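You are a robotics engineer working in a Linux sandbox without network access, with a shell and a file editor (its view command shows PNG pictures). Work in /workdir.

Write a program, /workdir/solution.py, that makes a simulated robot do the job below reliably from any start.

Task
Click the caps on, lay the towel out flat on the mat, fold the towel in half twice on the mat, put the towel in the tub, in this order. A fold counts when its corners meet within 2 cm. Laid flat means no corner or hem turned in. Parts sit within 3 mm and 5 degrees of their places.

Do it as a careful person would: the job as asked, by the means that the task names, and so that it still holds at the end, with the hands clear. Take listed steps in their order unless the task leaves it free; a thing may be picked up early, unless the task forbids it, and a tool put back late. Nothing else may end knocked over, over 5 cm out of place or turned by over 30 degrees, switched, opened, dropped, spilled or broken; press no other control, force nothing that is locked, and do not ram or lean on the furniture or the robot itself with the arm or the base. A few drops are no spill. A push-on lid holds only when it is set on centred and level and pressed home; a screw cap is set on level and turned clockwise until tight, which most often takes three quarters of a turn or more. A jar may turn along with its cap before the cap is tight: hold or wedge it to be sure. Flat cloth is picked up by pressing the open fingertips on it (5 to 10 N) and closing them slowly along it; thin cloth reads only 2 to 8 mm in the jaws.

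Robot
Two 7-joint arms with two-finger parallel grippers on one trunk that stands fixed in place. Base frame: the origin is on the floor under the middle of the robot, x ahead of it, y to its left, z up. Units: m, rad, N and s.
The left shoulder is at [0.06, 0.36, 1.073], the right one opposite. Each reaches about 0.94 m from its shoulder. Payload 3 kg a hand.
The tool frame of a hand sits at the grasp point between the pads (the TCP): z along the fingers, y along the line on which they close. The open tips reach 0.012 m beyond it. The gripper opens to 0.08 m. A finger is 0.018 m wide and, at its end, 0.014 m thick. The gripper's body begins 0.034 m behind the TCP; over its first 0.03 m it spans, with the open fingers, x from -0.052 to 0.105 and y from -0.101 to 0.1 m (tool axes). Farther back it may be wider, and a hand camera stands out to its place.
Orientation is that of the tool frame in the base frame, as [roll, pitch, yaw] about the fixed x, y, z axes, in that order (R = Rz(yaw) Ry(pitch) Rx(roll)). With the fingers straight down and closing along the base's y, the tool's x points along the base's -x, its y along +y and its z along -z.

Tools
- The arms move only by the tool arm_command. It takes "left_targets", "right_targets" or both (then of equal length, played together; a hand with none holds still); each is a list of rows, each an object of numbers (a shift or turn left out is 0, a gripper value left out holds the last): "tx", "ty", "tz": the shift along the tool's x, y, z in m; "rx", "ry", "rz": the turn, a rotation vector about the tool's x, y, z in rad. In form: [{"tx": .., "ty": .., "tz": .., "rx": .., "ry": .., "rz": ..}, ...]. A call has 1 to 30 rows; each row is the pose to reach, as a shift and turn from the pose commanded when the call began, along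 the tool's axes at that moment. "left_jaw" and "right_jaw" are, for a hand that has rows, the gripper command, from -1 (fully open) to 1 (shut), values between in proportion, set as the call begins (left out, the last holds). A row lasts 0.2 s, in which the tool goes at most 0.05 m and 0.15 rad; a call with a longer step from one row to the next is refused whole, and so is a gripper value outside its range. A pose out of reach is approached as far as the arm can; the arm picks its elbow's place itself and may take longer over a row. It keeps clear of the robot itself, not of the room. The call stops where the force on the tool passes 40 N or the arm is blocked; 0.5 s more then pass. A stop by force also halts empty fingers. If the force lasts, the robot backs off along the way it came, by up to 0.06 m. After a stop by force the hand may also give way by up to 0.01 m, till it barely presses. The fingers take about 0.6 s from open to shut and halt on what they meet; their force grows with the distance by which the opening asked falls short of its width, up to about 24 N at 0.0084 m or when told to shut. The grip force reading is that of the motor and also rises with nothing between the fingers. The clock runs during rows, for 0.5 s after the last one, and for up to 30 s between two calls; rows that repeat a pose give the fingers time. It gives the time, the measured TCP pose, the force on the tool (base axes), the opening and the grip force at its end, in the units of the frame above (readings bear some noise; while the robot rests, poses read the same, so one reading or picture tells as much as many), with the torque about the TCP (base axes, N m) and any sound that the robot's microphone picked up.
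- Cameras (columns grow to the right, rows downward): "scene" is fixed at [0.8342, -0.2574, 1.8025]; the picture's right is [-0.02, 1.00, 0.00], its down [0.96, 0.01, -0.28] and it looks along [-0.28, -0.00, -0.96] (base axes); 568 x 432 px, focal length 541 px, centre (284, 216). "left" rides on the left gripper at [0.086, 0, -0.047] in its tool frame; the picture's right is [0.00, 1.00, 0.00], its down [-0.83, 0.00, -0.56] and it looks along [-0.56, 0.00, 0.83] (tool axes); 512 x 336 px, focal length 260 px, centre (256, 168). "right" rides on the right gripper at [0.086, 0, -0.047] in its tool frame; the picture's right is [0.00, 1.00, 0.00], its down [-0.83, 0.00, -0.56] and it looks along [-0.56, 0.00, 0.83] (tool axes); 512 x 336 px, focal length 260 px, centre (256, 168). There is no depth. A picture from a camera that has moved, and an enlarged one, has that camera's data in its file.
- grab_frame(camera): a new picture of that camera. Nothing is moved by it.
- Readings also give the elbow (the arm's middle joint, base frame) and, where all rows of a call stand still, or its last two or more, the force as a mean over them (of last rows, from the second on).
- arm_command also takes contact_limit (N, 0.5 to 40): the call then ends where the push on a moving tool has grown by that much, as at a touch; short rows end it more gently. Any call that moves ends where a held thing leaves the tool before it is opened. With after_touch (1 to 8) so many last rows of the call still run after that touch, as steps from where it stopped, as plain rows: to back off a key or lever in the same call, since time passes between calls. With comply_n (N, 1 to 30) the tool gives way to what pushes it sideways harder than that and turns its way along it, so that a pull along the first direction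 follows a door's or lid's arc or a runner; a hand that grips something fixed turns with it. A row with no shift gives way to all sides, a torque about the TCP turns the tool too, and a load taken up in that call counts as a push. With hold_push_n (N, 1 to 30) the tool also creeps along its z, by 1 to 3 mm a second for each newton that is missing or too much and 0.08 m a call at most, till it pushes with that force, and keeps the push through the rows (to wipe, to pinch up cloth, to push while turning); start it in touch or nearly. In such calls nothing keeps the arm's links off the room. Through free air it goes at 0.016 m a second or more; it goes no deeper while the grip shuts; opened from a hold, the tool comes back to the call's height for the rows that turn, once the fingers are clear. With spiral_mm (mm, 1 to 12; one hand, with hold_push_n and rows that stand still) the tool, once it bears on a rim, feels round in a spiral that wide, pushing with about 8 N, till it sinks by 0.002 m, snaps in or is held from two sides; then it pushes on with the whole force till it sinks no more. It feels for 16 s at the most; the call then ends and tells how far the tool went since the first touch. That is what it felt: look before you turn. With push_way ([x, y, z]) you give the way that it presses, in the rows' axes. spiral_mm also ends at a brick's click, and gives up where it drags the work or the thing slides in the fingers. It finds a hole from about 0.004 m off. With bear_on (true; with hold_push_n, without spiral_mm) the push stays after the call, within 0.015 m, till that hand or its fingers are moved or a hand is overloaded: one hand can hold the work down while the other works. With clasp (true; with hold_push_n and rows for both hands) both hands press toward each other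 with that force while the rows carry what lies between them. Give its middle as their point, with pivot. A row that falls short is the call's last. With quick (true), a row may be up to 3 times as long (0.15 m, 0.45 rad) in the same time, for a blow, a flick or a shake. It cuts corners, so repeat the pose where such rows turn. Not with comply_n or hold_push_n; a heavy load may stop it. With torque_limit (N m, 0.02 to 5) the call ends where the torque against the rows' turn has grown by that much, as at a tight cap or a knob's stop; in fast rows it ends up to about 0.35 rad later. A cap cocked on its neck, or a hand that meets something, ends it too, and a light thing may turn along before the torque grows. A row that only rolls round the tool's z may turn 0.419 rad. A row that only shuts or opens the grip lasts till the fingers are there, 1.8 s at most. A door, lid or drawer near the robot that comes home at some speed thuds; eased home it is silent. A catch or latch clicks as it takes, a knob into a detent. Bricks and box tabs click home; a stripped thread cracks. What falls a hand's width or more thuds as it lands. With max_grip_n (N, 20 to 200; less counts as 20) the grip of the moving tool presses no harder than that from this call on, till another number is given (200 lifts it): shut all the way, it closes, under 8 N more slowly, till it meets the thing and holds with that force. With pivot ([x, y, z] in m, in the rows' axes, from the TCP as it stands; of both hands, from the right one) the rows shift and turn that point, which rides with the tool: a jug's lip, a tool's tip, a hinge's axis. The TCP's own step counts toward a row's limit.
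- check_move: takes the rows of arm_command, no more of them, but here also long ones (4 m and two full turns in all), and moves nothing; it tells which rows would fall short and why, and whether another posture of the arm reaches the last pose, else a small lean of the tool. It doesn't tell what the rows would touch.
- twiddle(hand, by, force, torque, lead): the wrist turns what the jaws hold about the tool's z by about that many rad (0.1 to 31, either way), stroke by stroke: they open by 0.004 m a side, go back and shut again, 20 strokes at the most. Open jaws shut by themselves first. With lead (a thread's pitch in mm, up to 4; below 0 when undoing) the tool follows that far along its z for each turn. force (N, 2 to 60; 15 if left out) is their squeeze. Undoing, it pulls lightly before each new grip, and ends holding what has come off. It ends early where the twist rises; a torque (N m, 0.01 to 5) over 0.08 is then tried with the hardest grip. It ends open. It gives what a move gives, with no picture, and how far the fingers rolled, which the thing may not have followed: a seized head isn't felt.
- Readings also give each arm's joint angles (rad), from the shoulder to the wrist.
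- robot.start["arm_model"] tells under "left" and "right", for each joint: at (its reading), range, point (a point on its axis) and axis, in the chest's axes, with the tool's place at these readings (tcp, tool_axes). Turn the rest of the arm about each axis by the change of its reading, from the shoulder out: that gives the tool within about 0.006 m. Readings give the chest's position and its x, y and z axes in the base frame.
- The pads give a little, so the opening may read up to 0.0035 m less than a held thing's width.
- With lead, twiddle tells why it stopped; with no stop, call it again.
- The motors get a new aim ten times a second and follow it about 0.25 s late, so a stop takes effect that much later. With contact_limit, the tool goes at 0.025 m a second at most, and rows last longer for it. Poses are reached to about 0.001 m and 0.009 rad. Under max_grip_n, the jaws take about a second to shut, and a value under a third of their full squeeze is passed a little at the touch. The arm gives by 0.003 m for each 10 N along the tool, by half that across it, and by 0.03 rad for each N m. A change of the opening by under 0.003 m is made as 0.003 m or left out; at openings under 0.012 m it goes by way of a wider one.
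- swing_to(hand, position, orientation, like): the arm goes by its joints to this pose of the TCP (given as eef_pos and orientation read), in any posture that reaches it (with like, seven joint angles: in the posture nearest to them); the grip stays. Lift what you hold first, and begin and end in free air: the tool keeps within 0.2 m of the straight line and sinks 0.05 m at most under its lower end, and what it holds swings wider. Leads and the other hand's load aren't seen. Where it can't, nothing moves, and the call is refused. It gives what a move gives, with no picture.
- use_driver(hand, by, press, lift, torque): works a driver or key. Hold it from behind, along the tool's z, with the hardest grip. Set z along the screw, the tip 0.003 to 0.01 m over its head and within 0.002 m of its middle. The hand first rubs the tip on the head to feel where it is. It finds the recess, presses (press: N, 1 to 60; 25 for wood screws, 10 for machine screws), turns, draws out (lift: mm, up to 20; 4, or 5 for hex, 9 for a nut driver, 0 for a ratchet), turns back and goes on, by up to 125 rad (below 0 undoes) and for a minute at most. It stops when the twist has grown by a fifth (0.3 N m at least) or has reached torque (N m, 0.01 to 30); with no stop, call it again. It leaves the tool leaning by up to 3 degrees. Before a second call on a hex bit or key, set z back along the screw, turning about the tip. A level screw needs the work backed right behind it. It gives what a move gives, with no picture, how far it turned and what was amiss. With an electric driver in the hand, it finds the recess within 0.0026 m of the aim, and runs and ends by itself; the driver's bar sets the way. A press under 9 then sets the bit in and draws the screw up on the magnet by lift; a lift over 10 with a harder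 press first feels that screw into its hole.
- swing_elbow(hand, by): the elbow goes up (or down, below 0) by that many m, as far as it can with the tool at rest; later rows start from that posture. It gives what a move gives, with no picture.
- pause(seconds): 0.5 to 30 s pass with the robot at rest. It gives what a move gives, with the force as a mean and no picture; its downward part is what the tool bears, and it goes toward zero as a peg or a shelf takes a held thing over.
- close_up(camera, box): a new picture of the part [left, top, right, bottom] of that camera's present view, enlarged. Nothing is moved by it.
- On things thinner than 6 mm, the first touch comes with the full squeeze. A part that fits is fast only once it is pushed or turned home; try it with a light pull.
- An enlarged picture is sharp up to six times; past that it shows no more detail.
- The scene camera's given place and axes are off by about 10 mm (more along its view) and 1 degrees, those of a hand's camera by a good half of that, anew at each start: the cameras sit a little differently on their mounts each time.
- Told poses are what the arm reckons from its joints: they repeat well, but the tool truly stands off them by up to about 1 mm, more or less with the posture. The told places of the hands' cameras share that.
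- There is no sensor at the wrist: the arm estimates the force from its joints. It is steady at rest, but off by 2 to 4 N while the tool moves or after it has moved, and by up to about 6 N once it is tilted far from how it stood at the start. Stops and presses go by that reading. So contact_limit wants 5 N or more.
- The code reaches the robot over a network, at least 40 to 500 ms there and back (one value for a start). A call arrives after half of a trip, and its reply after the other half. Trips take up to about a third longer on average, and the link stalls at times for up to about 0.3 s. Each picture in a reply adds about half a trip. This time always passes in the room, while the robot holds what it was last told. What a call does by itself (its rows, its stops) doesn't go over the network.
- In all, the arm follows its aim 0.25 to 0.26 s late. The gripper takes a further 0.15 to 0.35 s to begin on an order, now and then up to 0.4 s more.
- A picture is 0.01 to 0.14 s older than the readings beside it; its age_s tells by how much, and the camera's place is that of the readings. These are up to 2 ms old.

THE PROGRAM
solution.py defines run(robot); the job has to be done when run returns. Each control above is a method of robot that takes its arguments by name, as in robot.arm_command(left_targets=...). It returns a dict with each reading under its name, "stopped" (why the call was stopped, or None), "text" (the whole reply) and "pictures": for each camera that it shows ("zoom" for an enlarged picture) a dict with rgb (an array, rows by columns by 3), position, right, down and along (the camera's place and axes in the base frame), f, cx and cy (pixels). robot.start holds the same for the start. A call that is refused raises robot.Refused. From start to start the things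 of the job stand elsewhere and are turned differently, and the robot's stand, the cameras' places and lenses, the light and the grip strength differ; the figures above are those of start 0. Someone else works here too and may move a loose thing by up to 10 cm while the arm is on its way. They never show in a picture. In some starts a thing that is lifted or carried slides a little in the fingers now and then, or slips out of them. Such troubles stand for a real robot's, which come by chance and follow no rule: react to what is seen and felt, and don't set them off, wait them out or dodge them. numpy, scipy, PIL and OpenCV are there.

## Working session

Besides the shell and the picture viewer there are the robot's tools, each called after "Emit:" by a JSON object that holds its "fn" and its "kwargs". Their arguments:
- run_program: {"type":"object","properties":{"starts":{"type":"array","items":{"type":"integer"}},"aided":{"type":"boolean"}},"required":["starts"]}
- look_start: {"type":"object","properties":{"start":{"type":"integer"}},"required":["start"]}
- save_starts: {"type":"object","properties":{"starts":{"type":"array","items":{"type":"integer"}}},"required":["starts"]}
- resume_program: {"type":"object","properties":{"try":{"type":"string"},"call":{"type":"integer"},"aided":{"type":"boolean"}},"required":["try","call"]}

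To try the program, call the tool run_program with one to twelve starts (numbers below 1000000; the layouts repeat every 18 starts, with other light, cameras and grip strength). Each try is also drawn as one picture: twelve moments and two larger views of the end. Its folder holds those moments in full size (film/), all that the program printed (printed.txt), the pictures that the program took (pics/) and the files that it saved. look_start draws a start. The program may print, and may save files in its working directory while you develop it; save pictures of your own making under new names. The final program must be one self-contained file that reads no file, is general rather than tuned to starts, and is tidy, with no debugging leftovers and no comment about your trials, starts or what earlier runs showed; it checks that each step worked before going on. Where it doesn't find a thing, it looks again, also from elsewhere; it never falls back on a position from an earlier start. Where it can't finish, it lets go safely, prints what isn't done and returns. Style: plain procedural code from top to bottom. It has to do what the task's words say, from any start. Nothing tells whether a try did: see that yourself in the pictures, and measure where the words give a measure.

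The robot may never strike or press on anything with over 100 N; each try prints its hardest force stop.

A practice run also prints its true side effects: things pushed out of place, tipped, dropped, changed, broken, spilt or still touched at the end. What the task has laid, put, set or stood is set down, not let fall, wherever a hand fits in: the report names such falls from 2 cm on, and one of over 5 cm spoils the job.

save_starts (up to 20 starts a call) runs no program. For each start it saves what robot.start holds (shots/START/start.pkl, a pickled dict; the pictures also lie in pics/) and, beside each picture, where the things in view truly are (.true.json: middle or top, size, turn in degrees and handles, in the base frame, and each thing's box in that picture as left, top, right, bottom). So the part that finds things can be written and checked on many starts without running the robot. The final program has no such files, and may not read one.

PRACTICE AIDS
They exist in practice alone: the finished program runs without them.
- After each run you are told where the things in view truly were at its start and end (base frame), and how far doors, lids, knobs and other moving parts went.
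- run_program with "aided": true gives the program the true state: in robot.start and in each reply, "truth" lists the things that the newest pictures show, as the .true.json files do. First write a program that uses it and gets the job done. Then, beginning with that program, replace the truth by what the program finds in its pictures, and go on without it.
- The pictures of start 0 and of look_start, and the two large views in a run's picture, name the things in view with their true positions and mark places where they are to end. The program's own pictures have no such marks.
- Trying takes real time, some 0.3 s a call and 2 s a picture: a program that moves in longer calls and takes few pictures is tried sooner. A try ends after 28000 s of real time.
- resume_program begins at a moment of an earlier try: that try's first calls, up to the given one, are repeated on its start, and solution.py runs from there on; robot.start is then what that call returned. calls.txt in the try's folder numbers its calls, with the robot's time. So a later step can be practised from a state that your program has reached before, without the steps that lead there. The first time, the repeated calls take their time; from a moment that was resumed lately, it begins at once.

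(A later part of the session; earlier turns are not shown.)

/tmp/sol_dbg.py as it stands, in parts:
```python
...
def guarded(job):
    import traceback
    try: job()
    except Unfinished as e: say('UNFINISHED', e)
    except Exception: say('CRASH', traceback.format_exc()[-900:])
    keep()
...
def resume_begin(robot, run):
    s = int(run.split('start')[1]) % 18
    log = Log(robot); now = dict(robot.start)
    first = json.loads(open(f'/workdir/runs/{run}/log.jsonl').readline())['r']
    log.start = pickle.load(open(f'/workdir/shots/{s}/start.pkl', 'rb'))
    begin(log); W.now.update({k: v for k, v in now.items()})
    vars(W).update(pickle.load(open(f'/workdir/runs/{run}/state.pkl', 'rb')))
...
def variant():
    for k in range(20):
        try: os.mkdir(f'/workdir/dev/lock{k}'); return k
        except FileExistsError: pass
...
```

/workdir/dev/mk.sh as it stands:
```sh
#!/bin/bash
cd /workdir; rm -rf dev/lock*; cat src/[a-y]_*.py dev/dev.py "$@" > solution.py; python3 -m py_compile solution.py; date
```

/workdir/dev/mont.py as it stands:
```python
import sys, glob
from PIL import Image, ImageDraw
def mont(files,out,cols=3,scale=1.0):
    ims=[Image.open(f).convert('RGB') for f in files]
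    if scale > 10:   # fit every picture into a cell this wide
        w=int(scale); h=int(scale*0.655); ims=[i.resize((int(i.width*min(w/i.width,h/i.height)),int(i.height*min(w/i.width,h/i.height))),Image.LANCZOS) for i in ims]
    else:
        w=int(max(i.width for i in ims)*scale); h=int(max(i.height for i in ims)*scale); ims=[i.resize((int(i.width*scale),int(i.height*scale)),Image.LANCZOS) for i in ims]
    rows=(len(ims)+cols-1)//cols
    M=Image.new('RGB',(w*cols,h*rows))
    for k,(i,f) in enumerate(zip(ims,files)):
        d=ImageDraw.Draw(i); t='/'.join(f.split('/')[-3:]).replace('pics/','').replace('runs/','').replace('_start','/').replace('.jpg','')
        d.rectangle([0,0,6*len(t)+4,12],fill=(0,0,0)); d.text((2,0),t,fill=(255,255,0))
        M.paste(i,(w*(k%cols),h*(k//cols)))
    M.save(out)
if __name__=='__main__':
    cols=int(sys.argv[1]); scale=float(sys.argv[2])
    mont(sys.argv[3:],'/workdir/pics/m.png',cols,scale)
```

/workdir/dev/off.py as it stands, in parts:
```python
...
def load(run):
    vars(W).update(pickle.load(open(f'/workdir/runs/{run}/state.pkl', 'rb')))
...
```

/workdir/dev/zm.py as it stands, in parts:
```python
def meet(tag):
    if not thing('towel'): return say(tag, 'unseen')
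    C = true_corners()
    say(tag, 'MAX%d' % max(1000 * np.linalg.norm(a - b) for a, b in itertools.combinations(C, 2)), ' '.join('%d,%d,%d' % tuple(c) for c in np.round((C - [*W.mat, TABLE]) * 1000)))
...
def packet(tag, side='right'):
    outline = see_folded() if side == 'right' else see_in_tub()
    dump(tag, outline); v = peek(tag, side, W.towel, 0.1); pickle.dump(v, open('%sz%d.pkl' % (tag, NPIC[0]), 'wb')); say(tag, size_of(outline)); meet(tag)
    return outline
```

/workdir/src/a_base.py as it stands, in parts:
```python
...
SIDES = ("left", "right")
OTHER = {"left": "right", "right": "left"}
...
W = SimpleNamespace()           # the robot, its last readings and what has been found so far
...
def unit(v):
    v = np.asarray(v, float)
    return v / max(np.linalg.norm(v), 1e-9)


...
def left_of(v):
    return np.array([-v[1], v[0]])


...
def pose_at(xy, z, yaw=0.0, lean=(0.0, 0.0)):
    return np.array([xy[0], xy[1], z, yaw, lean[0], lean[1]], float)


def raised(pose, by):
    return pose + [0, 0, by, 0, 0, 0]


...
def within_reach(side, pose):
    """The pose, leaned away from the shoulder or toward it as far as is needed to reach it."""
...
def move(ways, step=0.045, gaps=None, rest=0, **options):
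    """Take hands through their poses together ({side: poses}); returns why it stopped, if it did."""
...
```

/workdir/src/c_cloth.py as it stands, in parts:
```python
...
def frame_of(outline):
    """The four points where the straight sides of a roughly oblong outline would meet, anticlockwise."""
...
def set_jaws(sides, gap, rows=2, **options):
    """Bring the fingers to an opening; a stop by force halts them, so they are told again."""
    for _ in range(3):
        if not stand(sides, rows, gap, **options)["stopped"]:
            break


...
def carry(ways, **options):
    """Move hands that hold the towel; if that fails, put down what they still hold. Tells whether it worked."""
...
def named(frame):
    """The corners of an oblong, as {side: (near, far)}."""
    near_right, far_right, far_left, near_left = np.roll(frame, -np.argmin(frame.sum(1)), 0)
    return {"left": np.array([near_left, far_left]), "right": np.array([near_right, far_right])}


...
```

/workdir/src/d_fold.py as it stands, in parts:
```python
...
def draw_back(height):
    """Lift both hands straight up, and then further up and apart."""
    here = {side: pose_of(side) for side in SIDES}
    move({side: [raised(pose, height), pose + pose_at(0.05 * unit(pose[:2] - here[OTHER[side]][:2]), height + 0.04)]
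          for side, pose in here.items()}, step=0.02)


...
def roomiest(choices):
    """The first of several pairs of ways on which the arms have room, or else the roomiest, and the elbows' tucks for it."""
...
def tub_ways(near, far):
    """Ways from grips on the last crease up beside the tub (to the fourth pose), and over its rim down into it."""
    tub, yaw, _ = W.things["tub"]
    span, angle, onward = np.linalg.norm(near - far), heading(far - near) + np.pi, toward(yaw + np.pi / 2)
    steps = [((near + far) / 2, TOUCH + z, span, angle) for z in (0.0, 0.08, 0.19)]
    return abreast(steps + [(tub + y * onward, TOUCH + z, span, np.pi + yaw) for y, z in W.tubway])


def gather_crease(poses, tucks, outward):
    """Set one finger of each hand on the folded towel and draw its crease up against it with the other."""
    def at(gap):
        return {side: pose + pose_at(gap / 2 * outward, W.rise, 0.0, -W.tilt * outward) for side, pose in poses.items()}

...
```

Emit:
{"fn": "resume_program", "kwargs": {"try": "067_start0", "call": 109, "aided": true}}

```text
start 0: the program ran to its end; ended at 363 s after 101 calls; force stops 0; side effects: none; picture: runs/076_start0/film.png
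truly, at the start (base frame, m): glue manifold middle [0.608, -0.524, 0.763], turned 174.0 degrees; yellow port cap middle [0.719, -0.497, 0.749], turned -79.0 degrees; yellow port cap middle [0.585, -0.6, 0.749], turned -129.0 degrees; yellow port cap middle [0.468, -0.465, 0.749], turned 120.0 degrees; yellow port cap middle [0.453, -0.558, 0.749], turned -37.0 degrees; towel middle [0.77, 0.027, 0.756], its own corners [[0.745, 0.028, 0.741], [0.714, -0.04, 0.756], [0.729, 0.003, 0.777], [0.832, 0.138, 0.741]], 28% lying open; mat top [0.64, -0.255, 0.741], turned -90.0 degrees; tub middle [0.54, 0.07, 0.765], turned -90.0 degrees; burnt screen middle [0.89, -0.095, 0.765], turned -90.0 degrees; new screen middle [0.875, -0.155, 0.765], turned -90.0 degrees; screen retainer middle [0.92, -0.035, 0.745], turned -90.0 degrees
truly, at the end (base frame, m): glue manifold middle [0.608, -0.524, 0.763], turned 174.0 degrees; yellow port cap middle [0.719, -0.497, 0.749], turned -79.0 degrees; yellow port cap middle [0.585, -0.6, 0.749], turned -129.0 degrees; yellow port cap middle [0.468, -0.465, 0.749], turned 120.0 degrees; yellow port cap middle [0.453, -0.558, 0.749], turned -37.0 degrees; towel middle [0.542, 0.073, 0.749], its own corners [[0.495, 0.111, 0.763], [0.471, 0.05, 0.752], [0.476, -0.008, 0.749], [0.472, 0.004, 0.745]], 26% lying open; mat top [0.64, -0.255, 0.741], turned -90.0 degrees; tub top [0.54, 0.07, 0.744], turned -90.0 degrees; tub middle [0.54, 0.07, 0.765], turned -90.0 degrees
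```

```bash
cd /workdir; cat runs/076*/notes.txt | cut -c1-110; ls runs/076*/
```

```text
[1 196s] fold plan (2,2) (([-1.571  0.    -0.   ],[1.567 0.    0.   ]),0,[-0.02  0.  ])
[8 207s] chord l (298,-2)
[8 207s] offset l -1.0 len 295.0
[9 207s] chord r (295.5,-0.75)
[9 207s] offset r -0.4 len 294.0
[13 215s] ridge 2.5 l z2.9 F5.3 gap2.4 
[13 215s] ridge 2.5 r z2.9 F5.0 gap2.4 
[14 219s] hung MAX296 -184,-144,33 -180,-148,32 -186,147,30 -187,148,30
[15 222s] laid MAX299 -152,-145,3 -149,-149,2 -149,150,2 -152,149,3
[33 250s] STRIP 0.1515 0.295 0.9554
[33 250s] FOLD1 MAX299 -152,-145,3 -149,-149,2 -150,150,2 -152,149,3
[37 258s] hems -0.003 0 0
[37 258s] hems MAX299 -152,-145,3 -149,-149,2 -150,150,2 -152,149,3
[43 264s] hems -0.004 0.0065 0
[43 264s] hems MAX299 -150,-142,3 -149,-149,2 -149,150,2 -149,146,4
[49 270s] hems -0.00375 0.0075 0
[49 270s] hems MAX299 -150,-142,4 -149,-149,2 -149,150,2 -149,145,4
[49 270s] room 1 0.012
[54 279s] offset2 0.2 2.1
[58 286s] ridge 2.0 l z4.8 F0.8 gap3.7 
[58 286s] ridge 2.0 r z4.9 F8.1 gap2.0 
[59 289s] hung MAX24 -142,-135,28 -149,-129,22 -138,-112,20 -140,-112,30
[60 292s] laid MAX13 -150,-29,8 -155,-33,2 -146,-29,2 -148,-21,2
[61 294s] release [-0.148  0.1  ] [-0.011  0.1  ]
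[77 316s] FOLD2 (0.151,0.153,0.9524)
[77 316s] FOLD2 MAX13 -150,-29,6 -155,-33,2 -146,-29,2 -148,-21,2
[78 316s] tub [-0.1    0.321] 0.00663 ([-0.1    0.324])
[78 316s] NO ROOM 0.0009726
[78 316s] regrip [-0.143  0.092] [-0.016  0.088]
[85 334s] down l z6.6 F1.6 gap34.0 
[85 334s] down r z6.3 F4.4 gap33.7 
[85 334s] down MAX13 -150,-29,6 -155,-33,2 -146,-29,2 -148,-21,2
[89 339s] scooped l z5.7 F3.7 gap5.4 
[89 339s] scooped r z5.5 F3.0 gap8.5 
[89 339s] scooped MAX12 -150,-27,7 -153,-32,2 -146,-29,2 -148,-21,2
[91 343s] hung MAX22 -163,171,64 -168,185,59 -163,191,57 -165,193,65
[92 346s] laid MAX119 -145,363,22 -169,304,14 -164,246,9 -168,258,6
[94 348s] ODD  ['right hand out of reach, approached as far as the arm can: row 6 (row 6: the arm is stre
[101 362s] TUB (0.1505,0.1514,0.9579)
[101 362s] TUB MAX121 -145,365,23 -169,304,12 -164,246,9 -168,258,5
FOLD25.pkl
FOLD2z6.pkl
TUB8.pkl
TUBz9.pkl
calls.txt
film
film.png
hem2.pkl
hem3.pkl
hem4.pkl
log.jsonl
notes.txt
pics
printed.txt
s01_strip.jpg
s02_hem.jpg
s03_hem.jpg
s04_hem.jpg
s05_fin.jpg
s06_FOLD2.jpg
s07_down.jpg
s08_scooped.jpg
s09_TUB.jpg
solution.py
state.pkl
strip1.pkl
```

```bash
cd /workdir && grep -n "ODD" runs/076*/notes.txt; sed -n '186,204p' runs/076_start0/calls.txt | paste -sd' '; python3 dev/mont.py 4 450 runs/076_start0/s0[6789]*.jpg
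```

```text
38:[94 348s] ODD  ['right hand out of reach, approached as far as the arm can: row 6 (row 6: the arm is stre
186 316.9 s close_up 187 317.2 s grab_frame 188 320.2 s swing_to 189 324.6 s swing_to 190 326.2 s arm_command 191 330.1 s swing_to 192 331.8 s arm_command 193 333.1 s arm_command 194 334.2 s arm_command 195 334.4 s close_up 196 336.2 s arm_command 197 337.3 s arm_command 198 339.0 s arm_command 199 339.2 s close_up 200 342.8 s arm_command 201 346.3 s arm_command 202 347.8 s arm_command 203 349.7 s arm_command 204 350.9 s arm_command
```

View /workdir/pics/m.png

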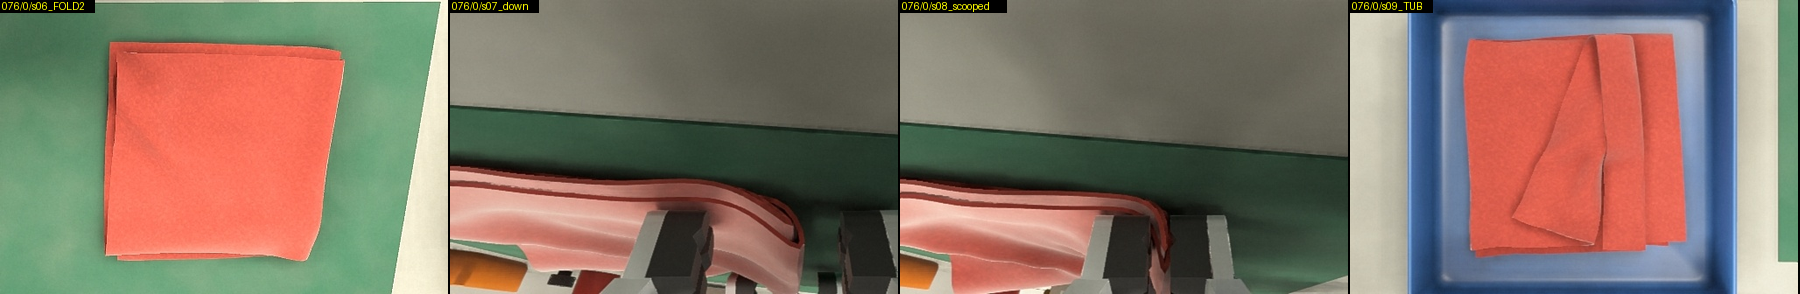

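```bash
cd /workdir && cat > dev/x12.py <<'E'
HEAD = ((-0.06, 0.19), (-0.06, 0.16), (-0.085, 0.15), (-0.085, 0.14))
PATHS = [((-0.05, 0.12), (0.04, 0.02), (0.058, 0.012)), ((-0.03, 0.105), (0.01, 0.06), (0.04, 0.02), (0.058, 0.012)),
         ((-0.065, 0.12), (0.02, 0.014), (0.058, 0.012)), ((-0.03, 0.13), (0.03, 0.075), (0.058, 0.04), (0.058, 0.012))]
def job():
    W.rise = 0.001; W.tilt = 0.1; W.gaps = (0.034, 0.024, 0.014); W.deep = 0.024; W.peeks = False
    outline = pickle.load(open('/workdir/runs/076_start0/FOLD25.pkl', 'rb'))[0]
    near, far = named(frame_of(outline))["left"]
    ahead = unit(far - near); outward = left_of(ahead)
    grip = near + 0.01 * ahead - W.deep * outward, far - 0.01 * ahead - W.deep * outward
    W.tubway = HEAD + PATHS[0]
    ways, tucks = roomiest([tub_ways(*grip)])
    gather_crease({side: way[0] for side, way in ways.items()}, tucks, outward)
    carry({side: way[1:4] for side, way in ways.items()}, step=0.025, rest=2); meet('hung')
    for k, step in ((1, 0.02), (2, 0.02), (3, 0.02), (0, 0.01), (0, 0.02)):
        W.tubway = HEAD + PATHS[k]; ways = tub_ways(*grip)
        carry({side: way[4:7] for side, way in ways.items()}, step=0.02); meet('wall')
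        carry({side: way[7:] for side, way in ways.items()}, step=step); meet('laid %d %.2f' % (k, step))
        if (k, step) != (0, 0.02): carry({side: [raised(way[-1], 0.07) - pose_at((0, 0.03), 0), way[4]] for side, way in ways.items()}, step=0.03, rest=2)
    set_jaws(SIDES, 0.02, max_grip_n=200)
    W.towel = W.things["tub"][0]
    draw_back(0.07); meet('free')
    packet('TUB', 'left')
def run(robot):
    resume_begin(robot, '076_start0')
    guarded(job)
E
python3 - <<'E'
p='/workdir/src/d_fold.py'; s=open(p).read()
s=s.replace("""    move({side: [raised(pose, height), pose + pose_at(0.05 * unit(pose[:2] - here[OTHER[side]][:2]), height + 0.04)]
          for side, pose in here.items()}, step=0.02)""","""    move({side: [raised(pose, height), within_reach(side, pose + pose_at(0.04 * unit(pose[:2] - here[OTHER[side]][:2]), height + 0.04))]
          for side, pose in here.items()}, step=0.02)""")
open(p,'w').write(s)
E
bash dev/mk.sh dev/zm.py dev/x12.py
```

```text
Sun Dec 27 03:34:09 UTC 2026
```

Emit:
{"fn": "resume_program", "kwargs": {"try": "076_start0", "call": 187, "aided": true}}

```text
start 0: the program ran to its end; ended at 385 s after 35 calls; force stops 0; side effects: none; picture: runs/077_start0/film.png
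truly, at the start (base frame, m): glue manifold middle [0.608, -0.524, 0.763], turned 174.0 degrees; yellow port cap middle [0.719, -0.497, 0.749], turned -79.0 degrees; yellow port cap middle [0.585, -0.6, 0.749], turned -129.0 degrees; yellow port cap middle [0.468, -0.465, 0.749], turned 120.0 degrees; yellow port cap middle [0.453, -0.558, 0.749], turned -37.0 degrees; towel middle [0.77, 0.027, 0.756], its own corners [[0.745, 0.028, 0.741], [0.714, -0.04, 0.756], [0.729, 0.003, 0.777], [0.832, 0.138, 0.741]], 28% lying open; mat top [0.64, -0.255, 0.741], turned -90.0 degrees; tub middle [0.54, 0.07, 0.765], turned -90.0 degrees; burnt screen middle [0.89, -0.095, 0.765], turned -90.0 degrees; new screen middle [0.875, -0.155, 0.765], turned -90.0 degrees; screen retainer middle [0.92, -0.035, 0.745], turned -90.0 degrees
truly, at the end (base frame, m): glue manifold middle [0.608, -0.524, 0.763], turned 174.0 degrees; yellow port cap middle [0.719, -0.497, 0.749], turned -79.0 degrees; yellow port cap middle [0.585, -0.6, 0.749], turned -129.0 degrees; yellow port cap middle [0.468, -0.465, 0.749], turned 120.0 degrees; yellow port cap middle [0.453, -0.558, 0.749], turned -37.0 degrees; towel middle [0.544, 0.074, 0.748], its own corners [[0.485, -0.008, 0.75], [0.483, -0.007, 0.745], [0.473, 0.002, 0.745], [0.474, 0.015, 0.745]], 26% lying open; mat top [0.64, -0.255, 0.741], turned -90.0 degrees; tub top [0.54, 0.07, 0.744], turned -90.0 degrees; tub middle [0.54, 0.07, 0.765], turned -90.0 degrees; test record slip middle [0.475, 0.34, 0.881], its own corners [[0.425, 0.374, 0.88], [0.425, 0.306, 0.881], [0.525, 0.306, 0.88], [0.525, 0.374, 0.88]], 100% lying open; screen retainer middle [0.92, -0.035, 0.745], turned -90.0 degrees; burnt screen middle [0.89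, -0.095, 0.765], turned -90.0 degrees; new screen middle [0.875, -0.155, 0.765], turned -90.0 degrees
```

```bash
cd /workdir; cat runs/077*/notes.txt | cut -c1-110
```

```text
[0 317s] NO ROOM -0.002625
[7 334s] down l z6.5 F0.7 gap34.0 
[7 334s] down r z6.6 F4.3 gap33.7 
[7 334s] down MAX13 -150,-29,6 -155,-33,2 -146,-29,2 -148,-21,2
[10 338s] scooped l z7.0 F5.1 gap6.5 
[10 338s] scooped r z7.4 F7.5 gap7.1 
[10 338s] scooped MAX12 -152,-27,6 -155,-31,2 -147,-29,2 -148,-21,2
[11 342s] hung MAX19 -166,249,62 -167,259,56 -164,266,54 -167,268,64
[12 344s] wall MAX18 -166,238,14 -167,246,9 -164,254,8 -165,256,16
[13 347s] laid 1 0.02 MAX19 -157,245,8 -159,245,5 -158,250,5 -161,264,5
[15 351s] wall MAX11 -165,238,13 -165,242,8 -167,247,7 -166,247,15
[16 354s] laid 2 0.02 MAX18 -159,249,9 -159,248,5 -166,256,6 -165,265,5
[18 357s] wall MAX11 -163,239,12 -162,243,7 -165,249,6 -165,249,14
[19 360s] laid 3 0.02 MAX27 -161,251,7 -163,253,5 -166,260,5 -169,277,5
[21 364s] wall MAX10 -164,238,12 -163,242,7 -169,247,9 -165,247,14
[22 369s] laid 0 0.01 MAX25 -155,245,8 -159,247,5 -165,255,5 -165,268,5
[24 372s] wall MAX10 -163,238,12 -162,241,7 -169,246,9 -166,246,15
[25 375s] laid 0 0.02 MAX25 -155,245,8 -157,247,5 -167,255,5 -166,268,5
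[27 379s] free MAX25 -155,246,10 -157,247,5 -167,256,5 -166,269,5
[27 379s] tight way -0.003708
[28 379s] ODD  ['left hand out of reach, approached as far as the arm can: row 4 (row 4: the arm would me
[28 380s] REFUSED 0 it found no way there; nothing moved
[28 380s] REFUSED 0.04 it found no way there; nothing moved
[28 380s] REFUSED 0.08 it found no way there; nothing moved
[29 380s] ODD  ['left hand out of reach, approached as far as the arm can: row 1 (row 1: the arm would me
[30 382s] ODD  ['left hand out of reach, approached as far as the arm can: row 6 (row 6: the arm would me
[32 384s] TUB (0.1572,0.1594,0.7199)
[32 384s] TUB MAX25 -155,246,10 -157,247,5 -167,256,5 -166,269,5
```

```bash
cd /workdir && python3 - <<'E'
p='/workdir/src/d_fold.py'; s=open(p).read()
s=s.replace("pose + pose_at(gap / 2 * outward, W.rise","pose + pose_at(W.k * gap / 2 * outward, W.rise")
open(p,'w').write(s)
p='/workdir/dev/x12.py'; s=open(p).read()
s=s.replace("W.gaps = (0.034, 0.024, 0.014); W.deep = 0.024; W.peeks = False","W.peeks = False; W.k, W.gaps, W.deep = [(0.55, (0.042, 0.028, 0.014), 0.024), (0.3, (0.042, 0.028, 0.014), 0.02)][variant()]")
s=s.replace("((-0.03, 0.13), (0.03, 0.075), (0.058, 0.04), (0.058, 0.012))","((-0.075, 0.125), (0.0, 0.02), (0.02, 0.008), (0.06, 0.008))")
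s=s.replace("((1, 0.02), (2, 0.02), (3, 0.02), (0, 0.01), (0, 0.02))","((2, 0.02), (1, 0.02), (3, 0.02), (2, 0.04))").replace("!= (0, 0.02)","!= (2, 0.04)")
s=s.replace("    packet('TUB', 'left')\n","").replace("; meet('wall')","")
open(p,'w').write(s)
E
bash dev/mk.sh dev/zm.py dev/x12.py
```

```text
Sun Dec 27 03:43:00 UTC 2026
```

Emit:
{"fn": "resume_program", "kwargs": {"try": "076_start0", "call": 187, "aided": true}}

```text
start 0: the program ran to its end; ended at 374 s after 24 calls; force stops 0; side effects: none; picture: runs/078_start0/film.png
truly, at the start (base frame, m): glue manifold middle [0.608, -0.524, 0.763], turned 174.0 degrees; yellow port cap middle [0.719, -0.497, 0.749], turned -79.0 degrees; yellow port cap middle [0.585, -0.6, 0.749], turned -129.0 degrees; yellow port cap middle [0.468, -0.465, 0.749], turned 120.0 degrees; yellow port cap middle [0.453, -0.558, 0.749], turned -37.0 degrees; towel middle [0.77, 0.027, 0.756], its own corners [[0.745, 0.028, 0.741], [0.714, -0.04, 0.756], [0.729, 0.003, 0.777], [0.832, 0.138, 0.741]], 28% lying open; mat top [0.64, -0.255, 0.741], turned -90.0 degrees; tub middle [0.54, 0.07, 0.765], turned -90.0 degrees; burnt screen middle [0.89, -0.095, 0.765], turned -90.0 degrees; new screen middle [0.875, -0.155, 0.765], turned -90.0 degrees; screen retainer middle [0.92, -0.035, 0.745], turned -90.0 degrees
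truly, at the end (base frame, m): glue manifold middle [0.608, -0.524, 0.763], turned 174.0 degrees; yellow port cap middle [0.719, -0.497, 0.749], turned -79.0 degrees; yellow port cap middle [0.585, -0.6, 0.749], turned -129.0 degrees; yellow port cap middle [0.468, -0.465, 0.749], turned 120.0 degrees; yellow port cap middle [0.453, -0.558, 0.749], turned -37.0 degrees; towel middle [0.546, 0.087, 0.752], its own corners [[0.48, 0.006, 0.745], [0.484, 0.017, 0.747], [0.483, 0.023, 0.746], [0.486, 0.029, 0.745]], 23% lying open; mat top [0.64, -0.255, 0.741], turned -90.0 degrees; tub top [0.54, 0.07, 0.744], turned -90.0 degrees; tub middle [0.54, 0.07, 0.765], turned -90.0 degrees; test record slip middle [0.475, 0.34, 0.881], its own corners [[0.425, 0.374, 0.88], [0.425, 0.306, 0.881], [0.525, 0.306, 0.88], [0.525, 0.374, 0.88]], 100% lying open; rubber stamp middle [0.59, 0.355, 0.918], turned -90.0 degrees; test record slip middle [0.479, 0.412, 0.881], its own corners [[0.429, 0.446, 0.88], [0.429, 0.378, 0.88], [0.529, 0.378, 0.88], [0.529, 0.446, 0.88]], 100% lying open; screen retainer middle [0.92, -0.035, 0.745], turned -90.0 degrees; burnt screen middle [0.89, -0.095, 0.765], turned -90.0 degrees; new screen middle [0.875, -0.155, 0.765], turned -90.0 degrees
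```

Emit:
{"fn": "resume_program", "kwargs": {"try": "076_start0", "call": 187, "aided": true}}

```text
start 0: the program ran to its end; ended at 369 s after 24 calls; force stops 0; side effects: none; picture: runs/079_start0/film.png
truly, at the start (base frame, m): glue manifold middle [0.608, -0.524, 0.763], turned 174.0 degrees; yellow port cap middle [0.719, -0.497, 0.749], turned -79.0 degrees; yellow port cap middle [0.585, -0.6, 0.749], turned -129.0 degrees; yellow port cap middle [0.468, -0.465, 0.749], turned 120.0 degrees; yellow port cap middle [0.453, -0.558, 0.749], turned -37.0 degrees; towel middle [0.77, 0.027, 0.756], its own corners [[0.745, 0.028, 0.741], [0.714, -0.04, 0.756], [0.729, 0.003, 0.777], [0.832, 0.138, 0.741]], 28% lying open; mat top [0.64, -0.255, 0.741], turned -90.0 degrees; tub middle [0.54, 0.07, 0.765], turned -90.0 degrees; burnt screen middle [0.89, -0.095, 0.765], turned -90.0 degrees; new screen middle [0.875, -0.155, 0.765], turned -90.0 degrees; screen retainer middle [0.92, -0.035, 0.745], turned -90.0 degrees
truly, at the end (base frame, m): glue manifold middle [0.608, -0.524, 0.763], turned 174.0 degrees; yellow port cap middle [0.719, -0.497, 0.749], turned -79.0 degrees; yellow port cap middle [0.585, -0.6, 0.749], turned -129.0 degrees; yellow port cap middle [0.468, -0.465, 0.749], turned 120.0 degrees; yellow port cap middle [0.453, -0.558, 0.749], turned -37.0 degrees; towel middle [0.546, 0.095, 0.751], its own corners [[0.48, 0.019, 0.75], [0.49, 0.013, 0.745], [0.481, 0.023, 0.746], [0.484, 0.032, 0.745]], 25% lying open; mat top [0.64, -0.255, 0.741], turned -90.0 degrees; tub top [0.54, 0.07, 0.744], turned -90.0 degrees; tub middle [0.54, 0.07, 0.765], turned -90.0 degrees; test record slip middle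 [0.475, 0.34, 0.881], its own corners [[0.425, 0.374, 0.88], [0.425, 0.306, 0.881], [0.525, 0.306, 0.88], [0.525, 0.374, 0.88]], 100% lying open; rubber stamp middle [0.59, 0.355, 0.918], turned -90.0 degrees; test record slip middle [0.479, 0.412, 0.881], its own corners [[0.429, 0.446, 0.88], [0.429, 0.378, 0.88], [0.529, 0.378, 0.88], [0.529, 0.446, 0.88]], 100% lying open; screen retainer middle [0.92, -0.035, 0.745], turned -90.0 degrees; burnt screen middle [0.89, -0.095, 0.765], turned -90.0 degrees; new screen middle [0.875, -0.155, 0.765], turned -90.0 degrees
```

```bash
cd /workdir; cat runs/07[89]*/notes.txt | cut -c1-110
```

```text
[0 317s] NO ROOM -0.002625
[7 334s] down l z6.8 F1.6 gap41.8 
[7 334s] down r z6.9 F5.3 gap41.5 
[7 334s] down MAX13 -150,-29,6 -155,-33,2 -146,-29,2 -148,-21,2
[10 338s] scooped l z6.8 F7.6 gap6.8 
[10 338s] scooped r z5.8 F6.4 gap10.5 
[10 338s] scooped MAX13 -158,-21,6 -157,-31,3 -148,-27,3 -149,-20,2
[11 342s] hung MAX21 -163,255,72 -162,259,54 -159,267,55 -157,268,57
[13 347s] laid 2 0.02 MAX22 -155,276,8 -154,270,5 -152,279,5 -152,292,5
[16 353s] laid 1 0.02 MAX16 -165,260,10 -156,247,8 -157,250,6 -150,256,5
[19 360s] laid 3 0.02 MAX18 -159,286,5 -151,285,5 -152,294,6 -147,300,5
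[22 366s] laid 2 0.04 MAX20 -162,264,5 -155,271,6 -156,277,6 -154,283,5
[24 374s] free MAX23 -160,260,5 -156,271,7 -157,277,6 -154,283,5
[0 317s] NO ROOM -0.002625
[7 334s] down l z7.0 F1.3 gap41.8 
[7 334s] down r z6.7 F5.8 gap41.5 
[7 334s] down MAX13 -150,-29,6 -155,-33,2 -146,-29,2 -148,-21,2
[10 338s] scooped l z5.8 F6.3 gap9.2 
[10 338s] scooped r z5.5 F6.8 gap9.5 
[10 338s] scooped MAX13 -156,-22,7 -154,-32,2 -146,-29,2 -148,-21,2
[11 342s] hung MAX19 -168,259,72 -165,260,57 -161,270,57 -162,271,61
[13 347s] laid 2 0.02 MAX21 -170,279,6 -166,275,5 -163,285,5 -161,296,5
[16 353s] laid 1 0.02 MAX20 -168,261,10 -154,246,7 -158,250,6 -152,259,5
[19 360s] laid 3 0.02 MAX18 -153,283,5 -150,292,6 -153,294,6 -146,300,5
[22 366s] laid 2 0.04 MAX19 -159,270,9 -151,268,5 -159,278,6 -156,287,5
[24 369s] free MAX19 -160,273,10 -150,267,5 -159,277,6 -156,286,5
```

```bash
cd /workdir && cat dev/t32.py; cat dev/fake.py dev/dry.py; ls runs/067_start5/pics | tail -5; ls runs/067_start5/pics | wc -l
```

```text
import json,sys,numpy as np,pickle,re
for run in sys.argv[1:]:
    L=[json.loads(l) for l in open(f'/workdir/runs/{run}/log.jsonl')]
    notes=open(f'/workdir/runs/{run}/notes.txt').read().split('\n')
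    M=pickle.load(open(f'/workdir/runs/{run}/state.pkl','rb'))['mat']
    ns=lambda key:[int(l[1:].split()[0]) for l in notes if key in l]
    a=[n for n in ns('FOLD1')][0]; b=[n for n in ns('hung') if n>a][0]
    def C(n):
        t=[t for t in L[n]['r'].get('truth',[]) if t['name']=='towel']
        return (np.array(t[0]['own_corners'])-[*M,0.74])*1000 if t else None
    c0=C(a); print(run,[l.split('] ')[1] for l in notes if l and a<int(l[1:].split()[0])<b and ('ridge' in l or ('hems' in l and 'MAX' not in l))][-3:])
    for n,tag in ((b-4,'above'),(b-2,'down'),(b-1,'pinched')):
        c=C(n); r=L[n]['r']
        if c is not None: print('  ',tag,L[n]['call'],(c-c0)[:,:2].round().astype(int).tolist(), 'L',((np.array(r['left_eef_pos'])-[*M,.752])*1000).round(1))
    print('   hung z',C(b)[:,2].round(),'laid y',C(b+1)[:,1].round(),'tipped y',C(b+3)[:,1].round())
# kinematic stand-in for the robot, to catch coding errors
import sys, os, pickle, numpy as np, cv2
from scipy.spatial.transform import Rotation as Rot
class Fake:
    class Refused(Exception): pass
    def __init__(self, G, s):
        self.G = G; self.start = pickle.load(open(f'/workdir/shots/{s}/start.pkl', 'rb')); self.now = {k: v for k, v in self.start.items() if k not in ('pictures', 'arm_model', 'truth')}
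        self.poly = None; self.hook = lambda *a: None
    def pose(self, side): return np.array(self.now[side + '_eef_pos']), Rot.from_euler('xyz', self.now[side + '_orientation']).as_matrix()
    def put(self, side, p, R, like=None):
        old = self.G['pose_of'](side)
        self.now[side + '_eef_pos'], self.now[side + '_orientation'] = list(p), list(Rot.from_matrix(R).as_euler('xyz'))
        if like is None:
            self.G['W'].now.update(self.now); like = self.G['followed'](side, np.array(self.now[side + '_joint angles']), old, self.G['pose_of'](side))[0][-1]
        self.now[side + '_joint angles'] = list(like)
    def reply(self, dt, **kw):
        self.now['t'] += dt; return {**self.now, 'stopped': None, 'heard': '', 'pictures': {}, **kw}
    def arm_command(self, **kw):
        n = 0
        for side in ('left', 'right'):
            rows = kw.get(side + '_targets')
            if not rows: continue
            n = len(rows); assert n <= 30
            V = np.array([[r.get(k, 0) for k in ('tx', 'ty', 'tz', 'rx', 'ry', 'rz')] for r in [{}] + rows])
            assert np.linalg.norm(np.diff(V[:, :3], axis=0), axis=1).max() < 0.0501, V
            assert (Rot.from_rotvec(V[:-1, 3:]).inv() * Rot.from_rotvec(V[1:, 3:])).magnitude().max() < 0.15
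            p, R = self.pose(side); q = p + R @ V[-1, :3]; q[2] = max(q[2], 0.754)
            self.put(side, q, R @ Rot.from_rotvec(V[-1, 3:]).as_matrix())
            if side + '_jaw' in kw:
                g = (1 - kw[side + '_jaw']) * 0.04; self.now[side + '_finger_gap'] = g if g > 0 else 0.0035 * (q[2] < 0.765)
        self.hook(self, kw)
        return self.reply(0.5 + 0.2 * n)
    def swing_to(self, hand, position, orientation, like):
        self.put(hand, position, Rot.from_euler('xyz', orientation).as_matrix(), like); return self.reply(3)
    def picture(self, camera, box=None):
        G = self.G; W = G['W']; v = G['expected_view'](camera, *self.pose(camera)); f, c, size = v.f, v.centre + 0.5, (512, 336)
        if box: k = 512 / (box[2] - box[0]); f, c, size = f * k, (c - box[:2]) * k, (512, int(k * (box[3] - box[1])))
        v.f, v.centre = f, c - 0.5
        px = np.stack(np.meshgrid(np.arange(size[0]), np.arange(size[1])), -1)
        P = G['on_plane'](v, px, 0.742) - W.mat; im = np.full((*px.shape[:2], 3), 150, np.uint8)
        im[abs(P).max(-1) < 0.18] = (70, 130, 90)
        T = G['on_plane'](v, px, 0.79) - W.mat
        im[(abs(P - [-0.1, 0.325]).max(-1) < 0.1) | (abs(T - [-0.1, 0.325]).max(-1) < 0.1)] = (60, 100, 190)
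        if self.poly is not None:
            ins = np.ones(px.shape[:2], bool); Q = np.array(self.poly)
            for a, b in zip(Q, np.roll(Q, -1, 0)): ins &= (P - a) @ G['left_of'](b - a) > 0
            im[ins] = (200, 80, 70)
        e = W.error[camera]; axes = v.axes @ cv2.Rodrigues(np.array(e[:3], float))[0].T
        return dict(rgb=im, position=v.eye - axes @ e[3:], right=axes[:, 0], down=axes[:, 1], along=axes[:, 2], f=f, cx=c[0], cy=c[1])
    def grab_frame(self, camera): return self.reply(0.4, pictures={camera: self.picture(camera)})
    def close_up(self, camera, box): return self.reply(0.4, pictures={'zoom': self.picture(camera, np.array(box).tolist())})
def box(x0, x1, y0, y1): return np.array([[x0, y0], [x1, y0], [x1, y1], [x0, y1]])
import os, sys, shutil, time
sys.path.insert(0, '/workdir/dev'); from fake import *
shutil.rmtree('/tmp/dry', ignore_errors=True); os.makedirs('/tmp/dry'); os.chdir('/tmp/dry')
exec(open('/workdir/solution.py').read())
s = int(sys.argv[1]); R = Fake(globals(), s); quick_begin(R, s); true_things(); params(int(sys.argv[2])); W.towel = W.mat.copy(); W.patience = 1e9
t0 = time.time()
see_tub()
R.poly = box(-0.16, 0.133, -0.147, 0.147); ends = spread_towel(None)
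old = lay_doubled; N = [0]
def lay_doubled(ways):
    ok = old(ways); N[0] += 1; c = (ways['left'][-1][:2] + ways['right'][-1][:2]) / 2 - W.mat
    R.poly = (box(-0.12, 0.03, -0.147, 0.147) if N[0] == 1 else box(-0.075, 0.075, -0.12, 0.005)) + c; return ok
print(first_fold(ends), second_fold())
outline = packet('FOLD2'); print(put_in_tub(outline)); R.poly = box(-0.175, -0.025, 0.25, 0.4); packet('TUB', 'left'); shake_out()
R.poly = np.array([[-0.14, -0.05], [0.0, -0.02], [0.12, 0.27], [-0.11, 0.1]]); o = see_towel(); print(len(beside_corner(o, min(corners_of(o), key=lambda c: c.xy.sum()))))
print(open('notes.txt').read(), time.time() - t0)
360_right.png
364_left.json
364_left.png
373_right.json
373_right.png
92
```

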